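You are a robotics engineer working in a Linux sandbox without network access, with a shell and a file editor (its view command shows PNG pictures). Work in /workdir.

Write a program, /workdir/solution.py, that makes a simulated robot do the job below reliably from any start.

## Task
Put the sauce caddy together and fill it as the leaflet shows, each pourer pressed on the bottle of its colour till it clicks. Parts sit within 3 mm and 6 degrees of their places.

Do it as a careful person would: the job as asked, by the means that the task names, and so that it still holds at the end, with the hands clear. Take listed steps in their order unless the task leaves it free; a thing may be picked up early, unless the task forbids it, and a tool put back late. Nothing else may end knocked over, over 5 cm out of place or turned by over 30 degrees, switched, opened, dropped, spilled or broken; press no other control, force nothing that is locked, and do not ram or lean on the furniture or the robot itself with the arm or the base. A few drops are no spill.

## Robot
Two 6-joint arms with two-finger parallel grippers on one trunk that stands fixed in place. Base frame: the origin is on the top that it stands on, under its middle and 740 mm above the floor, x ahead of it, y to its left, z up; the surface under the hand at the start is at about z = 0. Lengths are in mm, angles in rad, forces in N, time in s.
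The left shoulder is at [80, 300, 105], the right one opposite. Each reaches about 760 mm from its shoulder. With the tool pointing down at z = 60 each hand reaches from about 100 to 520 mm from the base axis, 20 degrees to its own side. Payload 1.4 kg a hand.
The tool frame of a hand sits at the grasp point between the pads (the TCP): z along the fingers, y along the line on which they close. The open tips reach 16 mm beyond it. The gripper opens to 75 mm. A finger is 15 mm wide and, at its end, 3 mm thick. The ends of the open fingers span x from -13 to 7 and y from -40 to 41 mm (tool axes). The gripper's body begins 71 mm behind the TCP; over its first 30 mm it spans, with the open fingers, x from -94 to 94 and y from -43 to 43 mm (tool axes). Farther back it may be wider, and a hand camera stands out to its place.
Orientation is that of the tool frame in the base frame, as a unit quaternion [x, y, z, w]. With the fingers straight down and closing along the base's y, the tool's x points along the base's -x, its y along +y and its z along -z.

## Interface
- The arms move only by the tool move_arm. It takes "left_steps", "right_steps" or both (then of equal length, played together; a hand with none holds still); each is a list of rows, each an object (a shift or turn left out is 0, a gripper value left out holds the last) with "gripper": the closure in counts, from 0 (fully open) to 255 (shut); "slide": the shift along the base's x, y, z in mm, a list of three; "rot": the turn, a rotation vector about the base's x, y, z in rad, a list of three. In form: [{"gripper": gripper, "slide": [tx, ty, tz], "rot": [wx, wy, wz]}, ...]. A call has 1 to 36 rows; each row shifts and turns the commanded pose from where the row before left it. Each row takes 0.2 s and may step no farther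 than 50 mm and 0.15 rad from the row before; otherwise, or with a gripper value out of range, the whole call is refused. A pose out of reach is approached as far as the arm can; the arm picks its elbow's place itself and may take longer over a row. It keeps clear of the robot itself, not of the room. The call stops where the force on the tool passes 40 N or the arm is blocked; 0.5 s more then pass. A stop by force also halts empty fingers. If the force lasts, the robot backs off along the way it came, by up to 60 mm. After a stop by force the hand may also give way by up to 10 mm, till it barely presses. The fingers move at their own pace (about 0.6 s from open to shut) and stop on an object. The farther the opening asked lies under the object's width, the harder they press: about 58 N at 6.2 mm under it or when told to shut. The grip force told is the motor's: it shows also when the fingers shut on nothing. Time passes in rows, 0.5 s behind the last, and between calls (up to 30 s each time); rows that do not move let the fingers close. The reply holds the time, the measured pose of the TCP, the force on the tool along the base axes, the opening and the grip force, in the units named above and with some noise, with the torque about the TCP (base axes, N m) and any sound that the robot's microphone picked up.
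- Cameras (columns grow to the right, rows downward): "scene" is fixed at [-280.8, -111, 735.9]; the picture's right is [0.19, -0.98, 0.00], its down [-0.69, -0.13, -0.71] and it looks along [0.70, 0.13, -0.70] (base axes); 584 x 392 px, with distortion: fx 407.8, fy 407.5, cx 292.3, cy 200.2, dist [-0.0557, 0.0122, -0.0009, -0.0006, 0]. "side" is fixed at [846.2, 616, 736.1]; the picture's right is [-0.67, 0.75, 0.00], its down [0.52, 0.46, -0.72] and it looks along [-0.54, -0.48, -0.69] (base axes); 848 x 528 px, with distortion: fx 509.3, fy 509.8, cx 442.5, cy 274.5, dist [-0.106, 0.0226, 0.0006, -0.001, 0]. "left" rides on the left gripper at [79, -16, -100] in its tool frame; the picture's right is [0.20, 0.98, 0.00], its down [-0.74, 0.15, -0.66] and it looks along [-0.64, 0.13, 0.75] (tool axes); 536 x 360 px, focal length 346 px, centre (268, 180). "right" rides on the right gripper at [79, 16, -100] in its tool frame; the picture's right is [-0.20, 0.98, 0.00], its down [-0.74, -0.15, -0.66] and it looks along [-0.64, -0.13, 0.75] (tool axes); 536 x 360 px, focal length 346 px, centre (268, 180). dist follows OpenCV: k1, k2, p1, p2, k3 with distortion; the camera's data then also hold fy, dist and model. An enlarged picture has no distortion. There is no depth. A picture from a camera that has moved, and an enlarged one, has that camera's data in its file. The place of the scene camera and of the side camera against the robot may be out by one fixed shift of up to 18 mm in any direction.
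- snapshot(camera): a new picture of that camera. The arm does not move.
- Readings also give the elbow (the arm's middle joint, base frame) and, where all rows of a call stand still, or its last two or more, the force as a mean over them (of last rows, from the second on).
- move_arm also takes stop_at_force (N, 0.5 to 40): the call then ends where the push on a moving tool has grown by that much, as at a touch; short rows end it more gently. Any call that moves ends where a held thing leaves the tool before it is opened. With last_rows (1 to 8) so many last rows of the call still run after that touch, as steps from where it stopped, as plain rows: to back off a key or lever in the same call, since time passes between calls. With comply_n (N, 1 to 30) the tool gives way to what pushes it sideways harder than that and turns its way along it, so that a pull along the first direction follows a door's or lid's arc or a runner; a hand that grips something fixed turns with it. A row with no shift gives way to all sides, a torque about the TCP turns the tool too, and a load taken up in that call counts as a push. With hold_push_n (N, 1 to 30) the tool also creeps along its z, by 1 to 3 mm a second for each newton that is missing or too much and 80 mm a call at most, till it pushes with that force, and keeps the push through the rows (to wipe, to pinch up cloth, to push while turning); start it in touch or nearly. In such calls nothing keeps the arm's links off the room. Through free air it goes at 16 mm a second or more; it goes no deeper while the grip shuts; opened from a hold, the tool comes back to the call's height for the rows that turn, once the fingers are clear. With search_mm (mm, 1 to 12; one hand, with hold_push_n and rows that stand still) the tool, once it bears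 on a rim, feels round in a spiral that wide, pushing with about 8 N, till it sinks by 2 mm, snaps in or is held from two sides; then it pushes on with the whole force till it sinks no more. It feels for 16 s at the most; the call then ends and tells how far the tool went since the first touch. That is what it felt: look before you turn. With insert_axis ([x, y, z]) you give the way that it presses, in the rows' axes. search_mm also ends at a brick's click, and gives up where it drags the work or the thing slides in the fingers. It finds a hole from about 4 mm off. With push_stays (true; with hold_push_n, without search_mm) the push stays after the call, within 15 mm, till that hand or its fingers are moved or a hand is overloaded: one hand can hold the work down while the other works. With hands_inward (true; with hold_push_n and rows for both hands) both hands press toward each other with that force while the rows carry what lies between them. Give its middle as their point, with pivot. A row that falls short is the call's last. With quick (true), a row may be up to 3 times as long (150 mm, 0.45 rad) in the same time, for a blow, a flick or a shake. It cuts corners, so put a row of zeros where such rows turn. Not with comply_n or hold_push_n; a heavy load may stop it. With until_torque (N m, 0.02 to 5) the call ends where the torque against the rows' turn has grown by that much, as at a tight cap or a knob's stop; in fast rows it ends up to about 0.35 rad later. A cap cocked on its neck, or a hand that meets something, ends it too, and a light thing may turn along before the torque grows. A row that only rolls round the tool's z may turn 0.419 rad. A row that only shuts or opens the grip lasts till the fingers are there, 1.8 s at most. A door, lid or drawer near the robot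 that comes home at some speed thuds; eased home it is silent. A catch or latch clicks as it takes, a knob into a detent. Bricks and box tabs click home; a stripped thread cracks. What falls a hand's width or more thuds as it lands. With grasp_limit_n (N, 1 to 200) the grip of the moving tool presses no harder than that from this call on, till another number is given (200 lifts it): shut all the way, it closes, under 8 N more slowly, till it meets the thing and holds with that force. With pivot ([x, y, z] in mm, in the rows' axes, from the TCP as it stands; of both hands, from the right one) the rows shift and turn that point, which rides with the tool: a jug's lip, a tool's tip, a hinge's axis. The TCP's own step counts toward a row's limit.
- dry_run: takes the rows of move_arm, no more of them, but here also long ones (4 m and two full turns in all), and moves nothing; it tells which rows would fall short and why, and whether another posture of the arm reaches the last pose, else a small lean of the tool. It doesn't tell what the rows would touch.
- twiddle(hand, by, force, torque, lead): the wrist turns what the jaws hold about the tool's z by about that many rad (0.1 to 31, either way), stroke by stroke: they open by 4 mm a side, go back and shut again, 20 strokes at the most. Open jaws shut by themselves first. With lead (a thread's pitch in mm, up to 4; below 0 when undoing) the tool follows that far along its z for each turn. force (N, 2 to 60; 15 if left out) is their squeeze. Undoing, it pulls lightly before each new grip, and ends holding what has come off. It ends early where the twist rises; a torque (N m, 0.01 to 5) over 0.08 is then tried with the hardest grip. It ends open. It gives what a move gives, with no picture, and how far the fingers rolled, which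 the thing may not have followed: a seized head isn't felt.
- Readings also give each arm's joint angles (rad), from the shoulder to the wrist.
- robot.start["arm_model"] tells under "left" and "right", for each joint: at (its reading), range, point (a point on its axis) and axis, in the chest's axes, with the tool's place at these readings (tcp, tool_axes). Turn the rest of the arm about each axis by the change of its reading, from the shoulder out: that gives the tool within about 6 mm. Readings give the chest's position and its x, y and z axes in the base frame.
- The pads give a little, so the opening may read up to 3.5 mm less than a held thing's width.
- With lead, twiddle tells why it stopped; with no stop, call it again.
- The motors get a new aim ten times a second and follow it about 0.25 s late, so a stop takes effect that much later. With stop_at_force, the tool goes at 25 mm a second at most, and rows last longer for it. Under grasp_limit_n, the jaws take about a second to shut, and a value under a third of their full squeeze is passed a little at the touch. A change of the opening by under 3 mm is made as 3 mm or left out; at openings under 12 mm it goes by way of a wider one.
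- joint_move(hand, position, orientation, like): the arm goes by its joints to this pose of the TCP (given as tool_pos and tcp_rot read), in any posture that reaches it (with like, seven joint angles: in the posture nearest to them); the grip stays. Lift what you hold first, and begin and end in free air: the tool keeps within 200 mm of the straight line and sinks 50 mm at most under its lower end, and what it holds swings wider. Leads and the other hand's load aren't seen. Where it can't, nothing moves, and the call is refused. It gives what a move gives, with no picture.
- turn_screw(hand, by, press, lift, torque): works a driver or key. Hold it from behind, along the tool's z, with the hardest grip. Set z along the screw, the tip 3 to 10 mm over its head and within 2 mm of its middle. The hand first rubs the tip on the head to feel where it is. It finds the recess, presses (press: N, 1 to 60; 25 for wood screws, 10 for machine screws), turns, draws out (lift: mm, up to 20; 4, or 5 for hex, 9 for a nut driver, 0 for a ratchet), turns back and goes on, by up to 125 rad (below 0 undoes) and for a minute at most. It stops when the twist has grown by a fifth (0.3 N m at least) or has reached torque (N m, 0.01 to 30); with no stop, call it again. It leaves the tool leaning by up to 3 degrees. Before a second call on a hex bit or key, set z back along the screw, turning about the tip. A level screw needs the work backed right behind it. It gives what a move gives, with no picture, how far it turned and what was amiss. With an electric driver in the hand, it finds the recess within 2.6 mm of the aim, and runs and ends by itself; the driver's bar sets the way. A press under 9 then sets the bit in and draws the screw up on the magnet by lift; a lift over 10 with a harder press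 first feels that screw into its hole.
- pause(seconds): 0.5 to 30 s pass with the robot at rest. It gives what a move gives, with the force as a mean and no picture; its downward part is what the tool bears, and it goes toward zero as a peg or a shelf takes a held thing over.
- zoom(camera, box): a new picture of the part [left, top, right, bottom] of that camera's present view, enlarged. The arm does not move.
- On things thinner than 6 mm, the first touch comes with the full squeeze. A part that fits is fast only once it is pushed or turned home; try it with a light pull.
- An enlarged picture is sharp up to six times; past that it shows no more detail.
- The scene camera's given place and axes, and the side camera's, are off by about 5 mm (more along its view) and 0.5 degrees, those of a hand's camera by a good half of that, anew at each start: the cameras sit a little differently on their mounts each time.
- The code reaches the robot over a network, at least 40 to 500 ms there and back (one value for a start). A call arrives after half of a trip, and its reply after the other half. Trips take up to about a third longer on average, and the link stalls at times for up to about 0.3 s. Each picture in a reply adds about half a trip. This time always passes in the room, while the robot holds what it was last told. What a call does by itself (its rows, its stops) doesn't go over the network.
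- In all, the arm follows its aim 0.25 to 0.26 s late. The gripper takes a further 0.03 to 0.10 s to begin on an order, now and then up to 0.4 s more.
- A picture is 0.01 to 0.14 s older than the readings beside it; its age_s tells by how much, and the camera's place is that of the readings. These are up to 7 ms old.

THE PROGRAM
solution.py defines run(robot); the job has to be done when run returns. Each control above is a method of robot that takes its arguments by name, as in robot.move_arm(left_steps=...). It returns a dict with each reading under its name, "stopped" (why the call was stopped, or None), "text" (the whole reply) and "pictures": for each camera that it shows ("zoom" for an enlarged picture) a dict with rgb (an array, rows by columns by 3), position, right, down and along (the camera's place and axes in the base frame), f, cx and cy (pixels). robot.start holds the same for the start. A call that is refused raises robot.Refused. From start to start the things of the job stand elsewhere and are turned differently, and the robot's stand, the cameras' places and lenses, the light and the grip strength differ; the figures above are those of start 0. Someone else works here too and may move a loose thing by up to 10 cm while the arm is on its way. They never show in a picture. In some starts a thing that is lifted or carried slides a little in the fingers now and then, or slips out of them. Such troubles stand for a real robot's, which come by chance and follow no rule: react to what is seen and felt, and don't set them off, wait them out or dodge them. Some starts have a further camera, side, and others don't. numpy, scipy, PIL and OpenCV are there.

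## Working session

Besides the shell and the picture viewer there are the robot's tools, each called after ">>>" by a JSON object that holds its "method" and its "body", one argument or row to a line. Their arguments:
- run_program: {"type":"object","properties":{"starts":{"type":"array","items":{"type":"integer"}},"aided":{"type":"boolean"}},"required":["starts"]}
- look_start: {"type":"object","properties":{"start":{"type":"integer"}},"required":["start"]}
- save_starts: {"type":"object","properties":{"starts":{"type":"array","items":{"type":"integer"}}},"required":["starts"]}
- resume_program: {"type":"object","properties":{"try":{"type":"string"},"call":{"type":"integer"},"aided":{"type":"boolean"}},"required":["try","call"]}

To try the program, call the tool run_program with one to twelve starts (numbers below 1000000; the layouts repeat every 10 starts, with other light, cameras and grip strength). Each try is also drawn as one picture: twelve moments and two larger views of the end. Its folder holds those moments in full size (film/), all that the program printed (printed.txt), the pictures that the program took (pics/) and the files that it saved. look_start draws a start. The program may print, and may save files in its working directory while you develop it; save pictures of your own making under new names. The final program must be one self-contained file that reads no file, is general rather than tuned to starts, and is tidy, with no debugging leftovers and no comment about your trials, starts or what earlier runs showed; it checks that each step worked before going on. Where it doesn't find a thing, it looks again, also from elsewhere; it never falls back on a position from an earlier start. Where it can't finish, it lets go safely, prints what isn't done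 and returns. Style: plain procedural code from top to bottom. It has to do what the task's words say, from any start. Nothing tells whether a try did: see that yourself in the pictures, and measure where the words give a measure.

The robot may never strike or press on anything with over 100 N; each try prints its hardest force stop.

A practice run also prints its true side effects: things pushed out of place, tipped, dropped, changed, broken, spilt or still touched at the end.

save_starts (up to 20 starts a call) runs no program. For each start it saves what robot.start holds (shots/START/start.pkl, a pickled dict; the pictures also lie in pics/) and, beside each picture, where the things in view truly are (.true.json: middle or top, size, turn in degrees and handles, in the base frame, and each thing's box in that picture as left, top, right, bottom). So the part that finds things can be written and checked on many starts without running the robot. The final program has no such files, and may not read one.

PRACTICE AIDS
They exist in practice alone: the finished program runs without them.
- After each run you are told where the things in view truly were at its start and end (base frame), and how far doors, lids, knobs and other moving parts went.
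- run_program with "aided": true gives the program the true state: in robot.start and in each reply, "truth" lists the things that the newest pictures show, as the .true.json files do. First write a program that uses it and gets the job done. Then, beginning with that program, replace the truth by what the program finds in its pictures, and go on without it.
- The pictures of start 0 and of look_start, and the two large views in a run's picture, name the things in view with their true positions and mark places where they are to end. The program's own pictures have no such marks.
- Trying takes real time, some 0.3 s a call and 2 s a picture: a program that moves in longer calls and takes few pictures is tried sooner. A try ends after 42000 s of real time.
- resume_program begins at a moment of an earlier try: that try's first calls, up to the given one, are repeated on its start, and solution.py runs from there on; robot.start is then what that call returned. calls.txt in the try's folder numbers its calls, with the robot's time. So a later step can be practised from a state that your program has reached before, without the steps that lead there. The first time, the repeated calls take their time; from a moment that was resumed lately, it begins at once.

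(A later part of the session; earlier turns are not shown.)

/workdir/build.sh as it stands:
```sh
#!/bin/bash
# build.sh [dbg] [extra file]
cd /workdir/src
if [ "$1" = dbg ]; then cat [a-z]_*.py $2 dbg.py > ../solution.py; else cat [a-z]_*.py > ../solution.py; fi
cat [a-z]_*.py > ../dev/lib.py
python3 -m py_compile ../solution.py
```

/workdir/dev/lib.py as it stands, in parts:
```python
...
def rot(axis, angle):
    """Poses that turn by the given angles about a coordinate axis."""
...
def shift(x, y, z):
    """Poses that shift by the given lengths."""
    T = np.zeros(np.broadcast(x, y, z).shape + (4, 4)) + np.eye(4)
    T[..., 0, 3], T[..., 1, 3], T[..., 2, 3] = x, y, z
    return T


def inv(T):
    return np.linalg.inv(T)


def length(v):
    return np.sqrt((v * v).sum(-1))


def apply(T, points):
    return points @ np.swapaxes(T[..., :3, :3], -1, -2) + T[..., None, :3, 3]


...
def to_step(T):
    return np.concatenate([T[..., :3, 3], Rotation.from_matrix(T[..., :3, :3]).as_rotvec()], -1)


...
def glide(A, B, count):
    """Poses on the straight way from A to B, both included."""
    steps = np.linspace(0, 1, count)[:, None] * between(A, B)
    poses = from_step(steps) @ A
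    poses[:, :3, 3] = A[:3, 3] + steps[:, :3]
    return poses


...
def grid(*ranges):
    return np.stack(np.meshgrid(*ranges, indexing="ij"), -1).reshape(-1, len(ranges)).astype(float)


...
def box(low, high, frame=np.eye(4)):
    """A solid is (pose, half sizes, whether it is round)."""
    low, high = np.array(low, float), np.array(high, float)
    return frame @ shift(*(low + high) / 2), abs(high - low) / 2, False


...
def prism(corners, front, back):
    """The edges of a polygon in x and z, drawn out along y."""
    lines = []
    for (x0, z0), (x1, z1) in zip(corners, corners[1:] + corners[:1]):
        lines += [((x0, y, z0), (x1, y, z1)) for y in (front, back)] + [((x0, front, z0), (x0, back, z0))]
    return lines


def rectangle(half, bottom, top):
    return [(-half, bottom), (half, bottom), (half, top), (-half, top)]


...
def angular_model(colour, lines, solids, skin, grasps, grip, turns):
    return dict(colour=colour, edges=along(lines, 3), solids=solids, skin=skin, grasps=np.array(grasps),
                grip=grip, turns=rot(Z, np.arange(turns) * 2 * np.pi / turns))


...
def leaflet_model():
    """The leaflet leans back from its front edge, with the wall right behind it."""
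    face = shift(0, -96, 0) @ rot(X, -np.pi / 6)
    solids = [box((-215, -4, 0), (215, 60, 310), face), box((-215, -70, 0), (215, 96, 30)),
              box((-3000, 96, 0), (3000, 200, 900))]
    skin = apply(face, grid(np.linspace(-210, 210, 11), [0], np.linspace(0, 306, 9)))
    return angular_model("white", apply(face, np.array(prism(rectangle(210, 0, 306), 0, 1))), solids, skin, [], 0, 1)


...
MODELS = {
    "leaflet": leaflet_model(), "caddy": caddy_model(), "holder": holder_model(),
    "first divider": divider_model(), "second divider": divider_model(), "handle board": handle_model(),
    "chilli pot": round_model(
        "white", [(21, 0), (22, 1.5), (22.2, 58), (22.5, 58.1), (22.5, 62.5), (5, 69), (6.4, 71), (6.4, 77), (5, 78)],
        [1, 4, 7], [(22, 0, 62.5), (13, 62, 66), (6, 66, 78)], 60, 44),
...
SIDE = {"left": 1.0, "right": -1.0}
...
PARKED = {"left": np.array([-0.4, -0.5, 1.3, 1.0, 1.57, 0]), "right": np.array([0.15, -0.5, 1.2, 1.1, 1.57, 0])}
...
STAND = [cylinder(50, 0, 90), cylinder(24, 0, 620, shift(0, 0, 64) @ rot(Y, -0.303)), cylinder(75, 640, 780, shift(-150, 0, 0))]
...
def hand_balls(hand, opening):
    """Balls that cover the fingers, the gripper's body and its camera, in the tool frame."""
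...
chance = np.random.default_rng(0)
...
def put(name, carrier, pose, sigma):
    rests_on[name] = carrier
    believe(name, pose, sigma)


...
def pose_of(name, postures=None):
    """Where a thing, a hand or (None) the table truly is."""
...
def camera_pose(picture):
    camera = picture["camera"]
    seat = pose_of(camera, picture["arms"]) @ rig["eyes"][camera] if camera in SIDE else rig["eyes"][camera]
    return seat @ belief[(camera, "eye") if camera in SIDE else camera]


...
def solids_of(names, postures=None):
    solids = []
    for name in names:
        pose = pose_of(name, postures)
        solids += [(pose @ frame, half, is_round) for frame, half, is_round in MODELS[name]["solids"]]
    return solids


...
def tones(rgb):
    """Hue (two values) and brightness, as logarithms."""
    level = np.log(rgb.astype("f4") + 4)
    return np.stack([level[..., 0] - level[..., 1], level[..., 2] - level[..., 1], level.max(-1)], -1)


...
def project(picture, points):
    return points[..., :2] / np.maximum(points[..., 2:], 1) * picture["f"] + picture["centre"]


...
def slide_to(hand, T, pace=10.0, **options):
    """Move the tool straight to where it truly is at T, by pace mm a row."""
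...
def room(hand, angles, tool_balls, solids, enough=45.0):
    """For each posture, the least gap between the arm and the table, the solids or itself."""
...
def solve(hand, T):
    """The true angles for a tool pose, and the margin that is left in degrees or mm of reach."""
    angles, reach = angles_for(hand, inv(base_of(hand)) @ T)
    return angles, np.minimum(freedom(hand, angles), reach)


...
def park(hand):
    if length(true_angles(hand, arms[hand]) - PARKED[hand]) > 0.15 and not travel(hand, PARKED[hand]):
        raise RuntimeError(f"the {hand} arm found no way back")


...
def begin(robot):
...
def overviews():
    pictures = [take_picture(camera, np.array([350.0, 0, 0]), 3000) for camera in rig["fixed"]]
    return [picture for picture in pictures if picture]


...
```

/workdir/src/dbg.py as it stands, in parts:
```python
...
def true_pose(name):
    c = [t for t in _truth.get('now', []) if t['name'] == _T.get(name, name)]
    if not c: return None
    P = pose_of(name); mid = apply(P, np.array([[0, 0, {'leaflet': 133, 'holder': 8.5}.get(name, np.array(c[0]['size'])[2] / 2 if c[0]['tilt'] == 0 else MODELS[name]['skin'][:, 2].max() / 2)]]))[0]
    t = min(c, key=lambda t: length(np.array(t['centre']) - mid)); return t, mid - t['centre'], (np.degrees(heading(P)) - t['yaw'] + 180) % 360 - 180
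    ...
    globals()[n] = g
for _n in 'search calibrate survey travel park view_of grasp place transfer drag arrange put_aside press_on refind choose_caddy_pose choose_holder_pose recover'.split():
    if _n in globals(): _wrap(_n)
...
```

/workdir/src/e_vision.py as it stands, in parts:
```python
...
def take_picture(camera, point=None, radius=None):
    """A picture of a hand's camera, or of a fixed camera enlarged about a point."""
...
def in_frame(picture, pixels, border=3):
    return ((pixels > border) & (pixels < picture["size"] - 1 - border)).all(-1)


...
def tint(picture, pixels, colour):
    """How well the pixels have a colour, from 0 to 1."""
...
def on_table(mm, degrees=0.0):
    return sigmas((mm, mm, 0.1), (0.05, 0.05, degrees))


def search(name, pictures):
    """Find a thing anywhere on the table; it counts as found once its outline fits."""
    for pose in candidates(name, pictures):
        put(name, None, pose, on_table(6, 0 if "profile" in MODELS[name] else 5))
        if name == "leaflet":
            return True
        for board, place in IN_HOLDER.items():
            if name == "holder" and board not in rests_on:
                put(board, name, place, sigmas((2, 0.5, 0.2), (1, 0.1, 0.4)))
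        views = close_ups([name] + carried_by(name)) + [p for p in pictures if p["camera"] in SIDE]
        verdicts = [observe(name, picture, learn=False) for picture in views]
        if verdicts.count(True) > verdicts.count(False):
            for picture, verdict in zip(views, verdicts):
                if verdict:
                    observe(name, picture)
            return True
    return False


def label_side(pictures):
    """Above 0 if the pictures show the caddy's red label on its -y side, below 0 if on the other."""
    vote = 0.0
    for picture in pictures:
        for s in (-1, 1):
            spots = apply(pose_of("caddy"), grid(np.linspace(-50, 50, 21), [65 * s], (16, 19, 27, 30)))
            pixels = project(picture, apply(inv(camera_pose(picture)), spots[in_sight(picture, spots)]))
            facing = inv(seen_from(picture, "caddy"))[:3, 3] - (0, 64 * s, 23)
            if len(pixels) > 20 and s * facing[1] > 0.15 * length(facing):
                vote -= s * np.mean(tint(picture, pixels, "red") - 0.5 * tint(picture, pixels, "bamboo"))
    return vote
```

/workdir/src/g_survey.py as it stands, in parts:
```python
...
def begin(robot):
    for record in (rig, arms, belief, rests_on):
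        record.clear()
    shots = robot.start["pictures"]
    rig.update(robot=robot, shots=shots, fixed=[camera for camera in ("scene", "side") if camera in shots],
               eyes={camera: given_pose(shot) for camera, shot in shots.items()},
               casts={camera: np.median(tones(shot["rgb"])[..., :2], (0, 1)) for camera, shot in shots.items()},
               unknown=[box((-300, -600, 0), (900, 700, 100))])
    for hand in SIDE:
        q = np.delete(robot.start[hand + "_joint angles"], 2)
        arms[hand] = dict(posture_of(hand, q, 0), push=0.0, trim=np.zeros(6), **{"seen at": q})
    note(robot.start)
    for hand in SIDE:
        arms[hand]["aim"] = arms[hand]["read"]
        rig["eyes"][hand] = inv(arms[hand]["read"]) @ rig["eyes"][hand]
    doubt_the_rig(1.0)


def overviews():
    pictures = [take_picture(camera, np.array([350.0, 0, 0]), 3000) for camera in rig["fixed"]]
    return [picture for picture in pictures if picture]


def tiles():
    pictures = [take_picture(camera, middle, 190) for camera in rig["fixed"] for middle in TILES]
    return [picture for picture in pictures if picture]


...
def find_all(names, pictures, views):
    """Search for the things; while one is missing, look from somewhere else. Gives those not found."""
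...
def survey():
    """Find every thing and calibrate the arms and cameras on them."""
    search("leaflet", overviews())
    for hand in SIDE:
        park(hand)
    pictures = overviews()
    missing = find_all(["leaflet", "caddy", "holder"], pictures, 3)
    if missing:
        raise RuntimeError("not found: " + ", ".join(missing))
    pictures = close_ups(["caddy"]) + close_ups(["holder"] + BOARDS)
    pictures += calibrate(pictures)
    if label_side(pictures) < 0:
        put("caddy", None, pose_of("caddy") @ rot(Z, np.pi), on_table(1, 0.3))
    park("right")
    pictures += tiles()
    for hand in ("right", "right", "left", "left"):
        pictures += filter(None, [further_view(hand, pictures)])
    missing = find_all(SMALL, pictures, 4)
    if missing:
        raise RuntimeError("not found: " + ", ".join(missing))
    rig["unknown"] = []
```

```bash
cd /workdir; wc -l src/*.py | tail -1; grep -v "travel\|park" runs/011_start25/dbg.txt | cut -c1-150 | head -90; cat runs/011_start28/dbg.txt | head -8
```

```text
 1212 total
   0 > survey
   0 > search leaflet
   0 < search True cpu 0.3
   0    truth leaflet err [215.1 666.7   0. ] yaw -2.9 tilt 0
   8 > search leaflet
   8 < search True cpu 0.4
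   8 > search caddy
   8   try 4 scene caddy OK sup 0.56 d2 11 n 450 step [-18.8  -3.5 -12.1   1.   -0.4  -1.2] sig [13.1 14.1 11.6]
   8   try 5 side caddy NO sup 0.47 d2 5 n 469 step [14.  -2.3 -6.2 -0.  -0.8 -2.1] sig [13.9 14.3 11. ]
   8   try 6 scene caddy OK sup 0.69 d2 5 n 469 step [-19.2  -3.4 -11.8   0.2  -0.4  -0.8] sig [13.1 14.1 11.6]
   8   try 7 side caddy OK sup 0.51 d2 8 n 487 step [ 19.5  -7.7 -19.5  -0.1  -0.2  -2.7] sig [13.9 14.3 11. ]
   8   obs 6 scene caddy OK sup 0.71 d2 6 n 469 step [-14.7  -1.3  -7.5   0.1  -0.7  -0.8] sig [13.1 14.1 11.6]
   8   obs 7 side caddy OK sup 0.55 d2 5 n 479 step [10.4  2.6  1.3  0.1  0.3 -1. ] sig [13.5 14.  11. ]
   8 < search True cpu 0.8
   8    truth caddy err [ -5.7 -12.2   0. ] yaw 179.2 tilt 0
   8 > search holder
   8   try 8 scene holder OK sup 0.55 d2 6 n 497 step [ 2.9 -1.1  0.1  0.1 -0.1 -1.5] sig [7.7 7.7 1.7]
   8   try 9 side holder OK sup 0.74 d2 2 n 373 step [ 2.1 -1.   0.5  0.1  0.2 -1.6] sig [7.6 7.8 1.2]
   8   obs 8 scene holder OK sup 0.51 d2 2 n 497 step [ 1.8 -2.   1.1  0.   0.1 -0.3] sig [7.7 7.7 1.7]
   8   obs 9 side holder OK sup 0.74 d2 12 n 373 step [-0.3  1.   0.9 -0.2  0.2 -0.8] sig [1.  1.2 1.2]
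   8 < search True cpu 0.7
   8 > calibrate
   8 > view_of left
  17 < view_of  cpu 0.1
  17   obs 14 left caddy OK sup 0.82 d2 3 n 486 step [21.   6.6 18.7 -1.4 -3.6  2.3] sig [31.2 27.3 37.6]
  17 > view_of left
  20 < view_of  cpu 0.1
  20   obs 15 left caddy OK sup 0.83 d2 3 n 487 step [-5.  -8.8  1.6 -1.1 -0.1  0. ] sig [4.9 6.1 6.6]
  20 > view_of left
  22 < view_of  cpu 0.1
  22   obs 16 left caddy OK sup 0.78 d2 1 n 409 step [-0.7  2.3 -3.2  0.3  0.3  0.1] sig [2.5 2.5 4.9]
  22 > view_of left
  26 < view_of  cpu 0.1
  26   obs 17 left caddy OK sup 0.78 d2 4 n 486 step [ 1.1  1.  -0.2 -0.1  0.4  0.1] sig [2.1 2.1 3.1]
  26 > view_of left
  28 < view_of  cpu 0.1
  28   obs 18 left caddy OK sup 0.78 d2 11 n 425 step [ 0.7  0.6 -3.4  0.8  0.3  0.2] sig [2.2 2.6 3.6]
  28 > view_of left
  32 < view_of  cpu 0.1
  32   obs 19 left caddy OK sup 0.83 d2 3 n 405 step [ 0.2  1.7 -0.9 -0.1  0.1  0.1] sig [1.3 1.4 1.3]
  32 > view_of left
  35 < view_of  cpu 0.1
  35   obs 20 left caddy OK sup 0.79 d2 0 n 442 step [-0.3 -0.  -0.1 -0.1 -0.   0. ] sig [1.5 1.6 1.3]
  35 > view_of left
  39 < view_of  cpu 0.1
  39   obs 21 left caddy OK sup 0.78 d2 2 n 492 step [-0.7  0.4 -0.6  0.1 -0.   0.1] sig [1.4 1.3 1.3]
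  39 > view_of left
  42 < view_of  cpu 0.1
  42   obs 22 left caddy OK sup 0.82 d2 1 n 492 step [ 0.6 -0.7  1.4 -0.  -0.1  0.1] sig [1.3 1.6 1.9]
  42 > view_of right
  46 < view_of None cpu 0.0
  46 > view_of right
  46 < view_of None cpu 0.0
  46 > view_of right
  46 < view_of None cpu 0.0
  46 > view_of right
  46 < view_of None cpu 0.0
  46 > view_of right
  46 < view_of None cpu 0.0
  46 > view_of right
  46 < view_of None cpu 0.0
  46 > view_of right
  46 < view_of None cpu 0.0
  46 > view_of right
  46 < view_of None cpu 0.0
  46 > view_of right
  46 < view_of None cpu 0.0
  46   obs 14 left caddy OK sup 0.81 d2 0 n 472 step [ 0.7 -0.8 -0.3 -0.2 -0.1 -0. ] sig [12.8 11.4 14.6]
  46   obs 14 left holder OK sup 0.65 d2 12 n 308 step [ 5.9  5.3 -0.1 -0.2  0.1 -1.9] sig [5.3 5.8 1.2]
  46   obs 14 left first divider OK sup 0.72 d2 3 n 169 step [-1.4  0.8 -0.2  0.7 -0.1  0. ] sig [2.3 1.3 1. ]
  46   obs 14 left second divider OK sup 0.78 d2 2 n 170 step [-0.8  0.5 -0.1  0.5  0.  -0.2] sig [2.2 1.1 0.8]
  46   obs 14 left handle board OK sup 0.69 d2 1 n 196 step [ 0.1 -0.1  0.3 -0.3  0.   0.1] sig [2.2 1.  0.7]
  46   obs 15 left caddy OK sup 0.82 d2 2 n 492 step [-0.6  0.   1.8 -0.3 -0.2  0.1] sig [2.3 3.  2.9]
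  46   obs 15 left holder OK sup 0.68 d2 4 n 158 step [ 0.8  0.6 -0.5 -0.  -0.  -0.2] sig [1.1 1.  0.9]
  46   obs 15 left second divider OK sup 0.66 d2 4 n 122 step [ 0.1 -0.6  0.   0.7 -0.  -0. ] sig [1.1 0.7 0.6]
  46   obs 15 left handle board OK sup 0.76 d2 3 n 419 step [-0.4 -0.1 -0.3  0.2  0.  -0. ] sig [1.1 0.7 0.6]
  46   obs 16 left caddy OK sup 0.78 d2 2 n 417 step [-1.6 -0.2 -1.4  0.2  0.2 -0. ] sig [1.4 1.4 2.4]
  46   obs 16 left holder OK sup 0.76 d2 2 n 203 step [ 0.6 -0.4 -0.4 -0.  -0.   0. ] sig [0.8 0.8 0.7]
  46   obs 16 left handle board OK sup 0.76 d2 4 n 195 step [-0.   0.4  0.1  0.   0.1  0. ] sig [0.9 0.6 0.6]
  46   obs 17 left caddy OK sup 0.79 d2 3 n 491 step [ 1.3  0.2  1.6 -0.  -0.   0. ] sig [1.6 1.6 2.2]
  46   obs 17 left first divider OK sup 0.80 d2 5 n 107 step [-0.5 -0.5 -0.  -0.1 -0.   0. ] sig [1.1 1.1 0.9]
  46   obs 18 left caddy OK sup 0.77 d2 6 n 437 step [ 0.8  1.6 -1.8  0.4  0.1  0.1] sig [1.5 1.5 2.2]
  46   obs 18 left holder OK sup 0.71 d2 5 n 216 step [-0.5 -0.4  0.5 -0.1  0.1 -0. ] sig [0.9 1.  0.7]
  46   obs 18 left first divider OK sup 0.72 d2 1 n 61 step [-0.   0.1  0.1  0.1  0.  -0. ] sig [1.1 0.9 0.6]
  46   obs 18 left second divider OK sup 0.77 d2 3 n 136 step [-0.   0.1 -0.4  0.1 -0.  -0.1] sig [1.  0.8 0.5]
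  46   obs 18 left handle board OK sup 0.75 d2 8 n 395 step [ 0.3  0.4 -0.8 -0.1  0.   0.1] sig [0.9 0.8 0.5]
  46   obs 19 left caddy OK sup 0.83 d2 1 n 414 step [-0.3  1.1 -0.6  0.   0.1  0.1] sig [1.1 1.1 1.1]
  46   obs 19 left holder OK sup 0.63 d2 2 n 244 step [ 0.2 -0.6 -0.5  0.  -0.1 -0. ] sig [0.6 0.7 0.7]
  46   obs 19 left first divider OK sup 0.82 d2 5 n 126 step [ 0.6  0.7 -0.1  0.6  0.  -0.1] sig [0.8 0.6 0.6]
  46   obs 19 left second divider OK sup 0.81 d2 5 n 164 step [ 0.2  0.6  0.1  0.1 -0.   0. ] sig [0.7 0.6 0.5]
   0 > survey
   0 > search leaflet
   0 < search True cpu 0.3
   0    truth leaflet err [-726.4 -343.     0. ] yaw -165.5 tilt 0
   0 > park left
   0 > travel left
   0 < travel False cpu 0.5
   0 Traceback (most recent call last):
```

```bash
cd /workdir/dev; cat > t12.py <<'EOF'
from lib import *
import pickle,types,json,glob
def truth(s):
    Tr={}
    for k in (s%10,s%10+10):
        for f in glob.glob(f'../shots/{k}/pics/*.true.json'):
            for t in json.load(open(f))['things']: Tr[t['name']+(str(t['centre'][1]) if t['name']=='divider' else '')]=t
    return Tr
def fake(s):
    st=pickle.load(open(f'../shots/{s}/start.pkl','rb'))
    def zoom(camera,box):
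        p=dict(st['pictures'][camera]); K=np.array([[p['f'],0,p['cx']],[0,p['f'],p['cy']],[0,0,1]]); p['rgb']=cv2.undistort(p['rgb'],K,np.array(p['dist'])); return {'pictures':{'zoom':p}}
    begin(types.SimpleNamespace(start=st,zoom=zoom))
if __name__=='__main__':
  ims=[]
  for s in (2,3,6,8,15,19):
    fake(s); t=truth(s)['leaflet']; T=shift(*t['centre'][:2],0)@rot(Z,np.radians(t['yaw']))@shift(0,-96,0)@rot(X,-np.pi/6)
    p=overviews()[0]; u,v=np.meshgrid(np.arange(-260,260),np.arange(350,-40,-1)); uv=project(p,apply(inv(camera_pose(p))@T,np.c_[u.ravel(),0*u.ravel(),v.ravel()])).reshape(u.shape+(2,)).astype('f4')
    ims.append(cv2.remap(p['rgb'][:,:,::-1].copy(),uv,None,1)); print(s,p['grey'],np.percentile(tones(ims[-1][60:330,60:460,::-1])[...,2]-p['grey'][2],(10,30,50,70,90)))
  cv2.imwrite('../m.png',cv2.resize(np.vstack([np.hstack(ims[:3]),np.hstack(ims[3:])]),None,fx=.75,fy=.75))
EOF
python3 t12.py
```

```text
2 [0.00516796 0.02500153 4.762174  ] [-0.11778307  0.1865859   0.41960955  0.52609301  0.55594587]
3 [-0.02247286  0.05406713  4.691348  ] [-0.97777605 -0.66599655 -0.1374712   0.16846418  0.43261576]
6 [ 0.03883982 -0.05406713  4.7957907 ] [-0.16106176  0.13868332  0.35750103  0.48741293  0.52232933]
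8 [0.00956917 0.         4.691348  ] [-0.16955948  0.20649195  0.44445038  0.55567598  0.60195684]
15 [ 0.0350914  -0.03135061  4.7004805 ] [-0.36974716  0.07020426  0.27625322  0.48690557  0.58778667]
19 [-0.05406713  0.01916981  4.6728287 ] [-0.82268095 -0.45332098  0.0721035   0.41476774  0.59502935]
```

View /workdir/m.png

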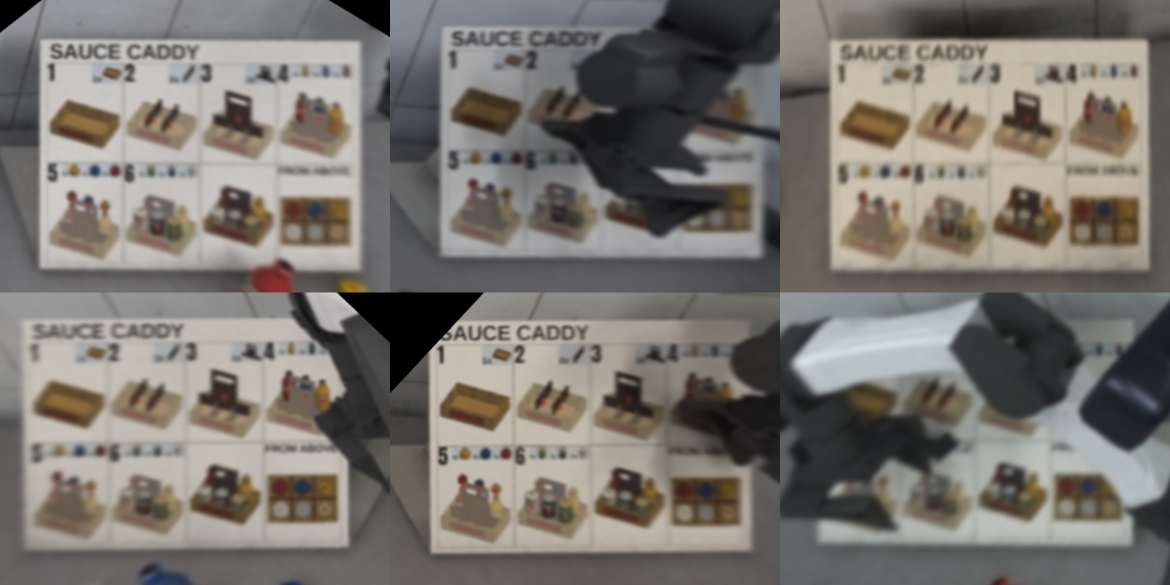

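```bash
cd /workdir/src; python3 - <<'EOF'
import re
def sub(f,a,b):
    s=open(f).read(); assert s.count(a)==1,(f,a,s.count(a)); open(f,'w').write(s.replace(a,b))
sub('b_things.py','''    """The leaflet leans back from its front edge, with the wall right behind it."""
    face = shift(0, -96, 0) @ rot(X, -np.pi / 6)
    solids = [box((-215, -4, 0), (215, 60, 310), face), box((-215, -70, 0), (215, 96, 30)),
              box((-3000, 96, 0), (3000, 200, 900))]
    skin = apply(face, grid(np.linspace(-210, 210, 11), [0], np.linspace(0, 306, 9)))
    return angular_model("white", apply(face, np.array(prism(rectangle(210, 0, 306), 0, 1))), solids, skin, [], 0, 1)
''','''    """The leaflet leans back from its front edge, with the wall right behind it. It has two rows of four drawings."""
    face = shift(0, -96, 0) @ rot(X, -np.pi / 6)
    solids = [box((-215, -4, 0), (215, 60, 310), face), box((-215, -70, 0), (215, 96, 30)),
              box((-3000, 110, 0), (3000, 200, 900))]
    drawings = (grid((-152, -51, 51, 152), [0], (58, 188))[:, None] + grid((-22, 0, 22), [0], (-12, 8))).reshape(-1, 3)
    paper = np.vstack([grid((-204, -101, 0, 101, 204), [0], (20, 100, 150, 228)), grid(range(-180, 181, 60), [0], (8, 143)),
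                       grid((40, 110, 180), [0], [290])])
    round_it = np.vstack([grid((-235, 235), [0], (20, 80, 140, 200)), grid(range(-180, 181, 60), [0], [-25])])
    return dict(solids=solids, marks=[apply(face, points) for points in (drawings, paper, round_it)])
''')
sub('e_vision.py','''        if name == "leaflet":
            return True
''','')
sub('e_vision.py','''def label_side(''','''def find_leaflet(pictures):
    """Find the leaflet, which faces the work, by its coloured drawings on white paper."""
    drawings, paper, round_it = MODELS["leaflet"]["marks"]
    looks = []
    for picture in pictures:
        pixels = grid(*map(np.arange, picture["size"]))
        tone = tones(picture["rgb"]) - picture["grey"]
        warm = np.clip((tone[..., 0] - tone[..., 1] - 0.1) / 0.2, 0, 1).T
        looks.append((picture, warm, tint(picture, pixels, "white").reshape(warm.shape)))

    def score(places):
        total = 0
        for picture, warm, white in looks:
            poses = inv(camera_pose(picture)) @ shift(places[:, 0], places[:, 1], 0) @ rot(Z, places[:, 2])
            for points, image in ((drawings, warm), (paper, 0.7 * white - warm), (round_it, -0.3 * white - 0.5 * warm)):
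                pixels = project(picture, apply(poses, points))
                column, row = np.moveaxis(np.clip(pixels + 0.5, 0, picture["size"] - 1).astype(int), -1, 0)
                total = total + (image[column, row] * in_frame(picture, pixels)).mean(1)
        return total / len(looks)

    places = grid(np.arange(200, 900, 20), np.arange(-520, 600, 20), np.arange(-0.9, 0.91, 0.12))
    places[:, 2] += np.arctan2(places[:, 1], places[:, 0] - 330) - np.pi / 2
    places = places[length(places[:, :2] - (300, 0)) > 250]
    for scale in (1.0, 0.5, 0.2):
        scores = np.concatenate([score(part) for part in np.array_split(places, 10)])
        leaders = places[np.argsort(-scores)[:30]]
        places = np.repeat(leaders, 40, 0) + scale * chance.normal(size=(1200, 3)) * (10, 10, 0.05)
    if scores.max() < 0.25:
        return False
    put("leaflet", None, shift(*leaders[0, :2], 0) @ rot(Z, leaders[0, 2]), on_table(0))
    return True


def label_side(''')
sub('g_survey.py','''    search("leaflet", overviews())
    for hand in SIDE:
        park(hand)
    pictures = overviews()
    missing = find_all(["leaflet", "caddy", "holder"], pictures, 3)
''','''    for hand in SIDE:
        draw_back(hand)
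    pictures = overviews()
    if not find_leaflet(pictures) and not find_leaflet(tiles() + [take_picture(hand) for hand in SIDE]):
        raise RuntimeError("not found: leaflet")
    missing = find_all(["caddy", "holder"], pictures, 3)
''')
sub('g_survey.py','''def overviews():''','''def draw_back(hand):
    """Leave the first pose up and towards the shoulder, where nothing can stand, and park."""
    tool = pose_of(hand)
    inwards = (60, 300 * SIDE[hand]) - tool[:2, 3]
    slide_to(hand, shift(*inwards * (1 - 210 / length(inwards)), 150 - tool[2, 3]) @ tool, 35)
    park(hand)


def overviews():''')
sub('dbg.py',"'search calibrate","'find_leaflet search calibrate")
sub('dbg.py',"np.array(c[0]['size'])[2] / 2 if c[0]['tilt'] == 0 else MODELS[name]['skin'][:, 2].max() / 2)","MODELS[name].get('skin', np.zeros((1, 3)))[:, 2].max() / 2 + (1 if 'pourer' in name else 0))")
sub('dbg.py',"'holder': 8.5}","'holder': 8.5, 'pepper shaker': 39}")
EOF
cat > /workdir/ed.py <<'EOF'
import os
os.chdir('/workdir/src')
def sub(f,a,b):
    s=open(f).read(); assert s.count(a)==1,(f,a[:60],s.count(a)); open(f,'w').write(s.replace(a,b))
def func(f,name,new):
    import re
    s=open(f).read(); m=re.search(r'^def '+name+r'\(.*?(?=^\S)',s+'#',re.S|re.M); assert m,name
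    open(f,'w').write(s[:m.start()]+(new.rstrip('\n')+'\n\n\n' if new else '')+s[m.end():])
EOF
../build.sh dbg; cd ../dev; cat > t13.py <<'EOF'
from t12 import *
import lib,time
for s in range(20):
    fake(s); t=truth(s)['leaflet']; T=shift(*t['centre'][:2],0)@rot(Z,np.radians(t['yaw'])); out=[]
    P=overviews(); t0=time.time()
    for pics in (P[:1],P):
        r=find_leaflet(pics); out.append((to_step(inv(T)@pose_of('leaflet'))[[0,1,5]]*[1,1,57]).round().astype(int) if r else None)
    put('leaflet',None,T,on_table(0)); h='right'; tool=pose_of(h); inw=(60,-300)-tool[:2,3]; B=shift(*inw*(1-210/length(inw)),150-tool[2,3])@tool
    q,m=solve(h,glide(tool,B,10)); q=np.vstack([q,np.linspace(q[-1],PARKED[h],20)])
    g=room(h,q,hand_balls(h,75),solids_of(['leaflet'])+STAND)
    print(s,out,'%.1fs'%(time.time()-t0),'margin %.0f'%m.min(),g[[0,2,5,9,12,15,20,29]].round().astype(int))
EOF
python3 t13.py
```

```text
0 [array([-5, 20, -2]), array([10,  4, -1])] 0.9s margin 7 [45 45 45 45 45 45 45 45]
1 [array([7, 7, 0]), array([5, 9, 0])] 0.9s margin 6 [45 45 45 45 45 45 45 45]
2 [array([ 8, -9,  0]), array([11,  7,  0])] 0.9s margin 7 [ 9 15 24 35 37 37 45 45]
3 [array([45, 12, -3]), array([15,  3,  0])] 0.9s margin 6 [45 44 42 40 45 45 45 45]
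4 [array([11,  3,  1]), array([ 0, 14,  0])] 0.9s margin 5 [11 15 20 35 41 45 45 45]
5 [array([16, 22,  1]), array([-1, 18,  1])] 0.9s margin 6 [14 13 19 20 35 45 45 45]
6 [array([24, -7, -1]), array([21,  3,  0])] 0.9s margin 6 [-54 -37 -11  22  20  22  38  45]
7 [array([-2,  4,  2]), array([10,  4, -1])] 0.9s margin 7 [27 28 28 28 41 45 45 45]
8 [array([-30,  14,   0]), array([3, 1, 2])] 1.0s margin 7 [24 33 45 45 45 45 45 45]
9 [array([16,  6,  1]), array([ 1,  9, -2])] 0.9s margin 6 [28 29 30 31 45 45 45 45]
10 [array([-42,  25,  -1]), array([-41,  26,  -1])] 0.9s margin 7 [45 45 45 45 45 45 45 45]
11 [array([ 3, 14, -1]), array([-11,  11,   0])] 0.9s margin 6 [45 45 45 45 45 45 45 45]
12 [array([17, 24,  0]), array([-5,  6,  0])] 0.9s margin 7 [10 15 24 35 37 37 45 45]
13 [array([ 3, 12, -1]), array([-2, 11, -1])] 0.9s margin 6 [45 44 42 40 45 45 45 45]
14 [array([ 5, -6, -2]), array([ 3, -1,  0])] 0.9s margin 5 [12 15 21 35 41 45 45 45]
15 [array([5, 7, 0]), array([4, 6, 0])] 0.9s margin 6 [14 13 19 20 35 45 45 45]
16 [array([ 7,  4, -2]), array([ 1, 13,  1])] 0.9s margin 6 [-54 -37 -11  23  20  22  38  45]
17 [array([5, 8, 1]), array([-9,  6,  0])] 0.9s margin 7 [27 28 28 29 41 45 45 45]
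18 [array([ 2, -3,  1]), array([7, 1, 0])] 0.8s margin 7 [25 34 45 45 45 45 45 45]
19 [array([ 0, 13, -2]), array([ 2, 13, -2])] 0.9s margin 6 [28 29 30 31 45 45 45 45]
```

```bash
cd /workdir; wc -l src/*; cat build.sh; cat ed.py
```

```text
  130 src/a_head.py
  163 src/b_things.py
   77 src/c_arms.py
  150 src/d_belief.py
   66 src/dbg.py
  329 src/e_vision.py
  222 src/f_motion.py
  115 src/g_survey.py
    3 src/z_run.py
 1255 total
#!/bin/bash
# build.sh [dbg] [extra file]
cd /workdir/src
if [ "$1" = dbg ]; then cat [a-z]_*.py $2 dbg.py > ../solution.py; else cat [a-z]_*.py > ../solution.py; fi
cat [a-z]_*.py > ../dev/lib.py
python3 -m py_compile ../solution.py
import os
os.chdir('/workdir/src')
def sub(f,a,b):
    s=open(f).read(); assert s.count(a)==1,(f,a[:60],s.count(a)); open(f,'w').write(s.replace(a,b))
def func(f,name,new):
    import re
    s=open(f).read(); m=re.search(r'^def '+name+r'\(.*?(?=^\S)',s+'#',re.S|re.M); assert m,name
    open(f,'w').write(s[:m.start()]+(new.rstrip('\n')+'\n\n\n' if new else '')+s[m.end():])
```

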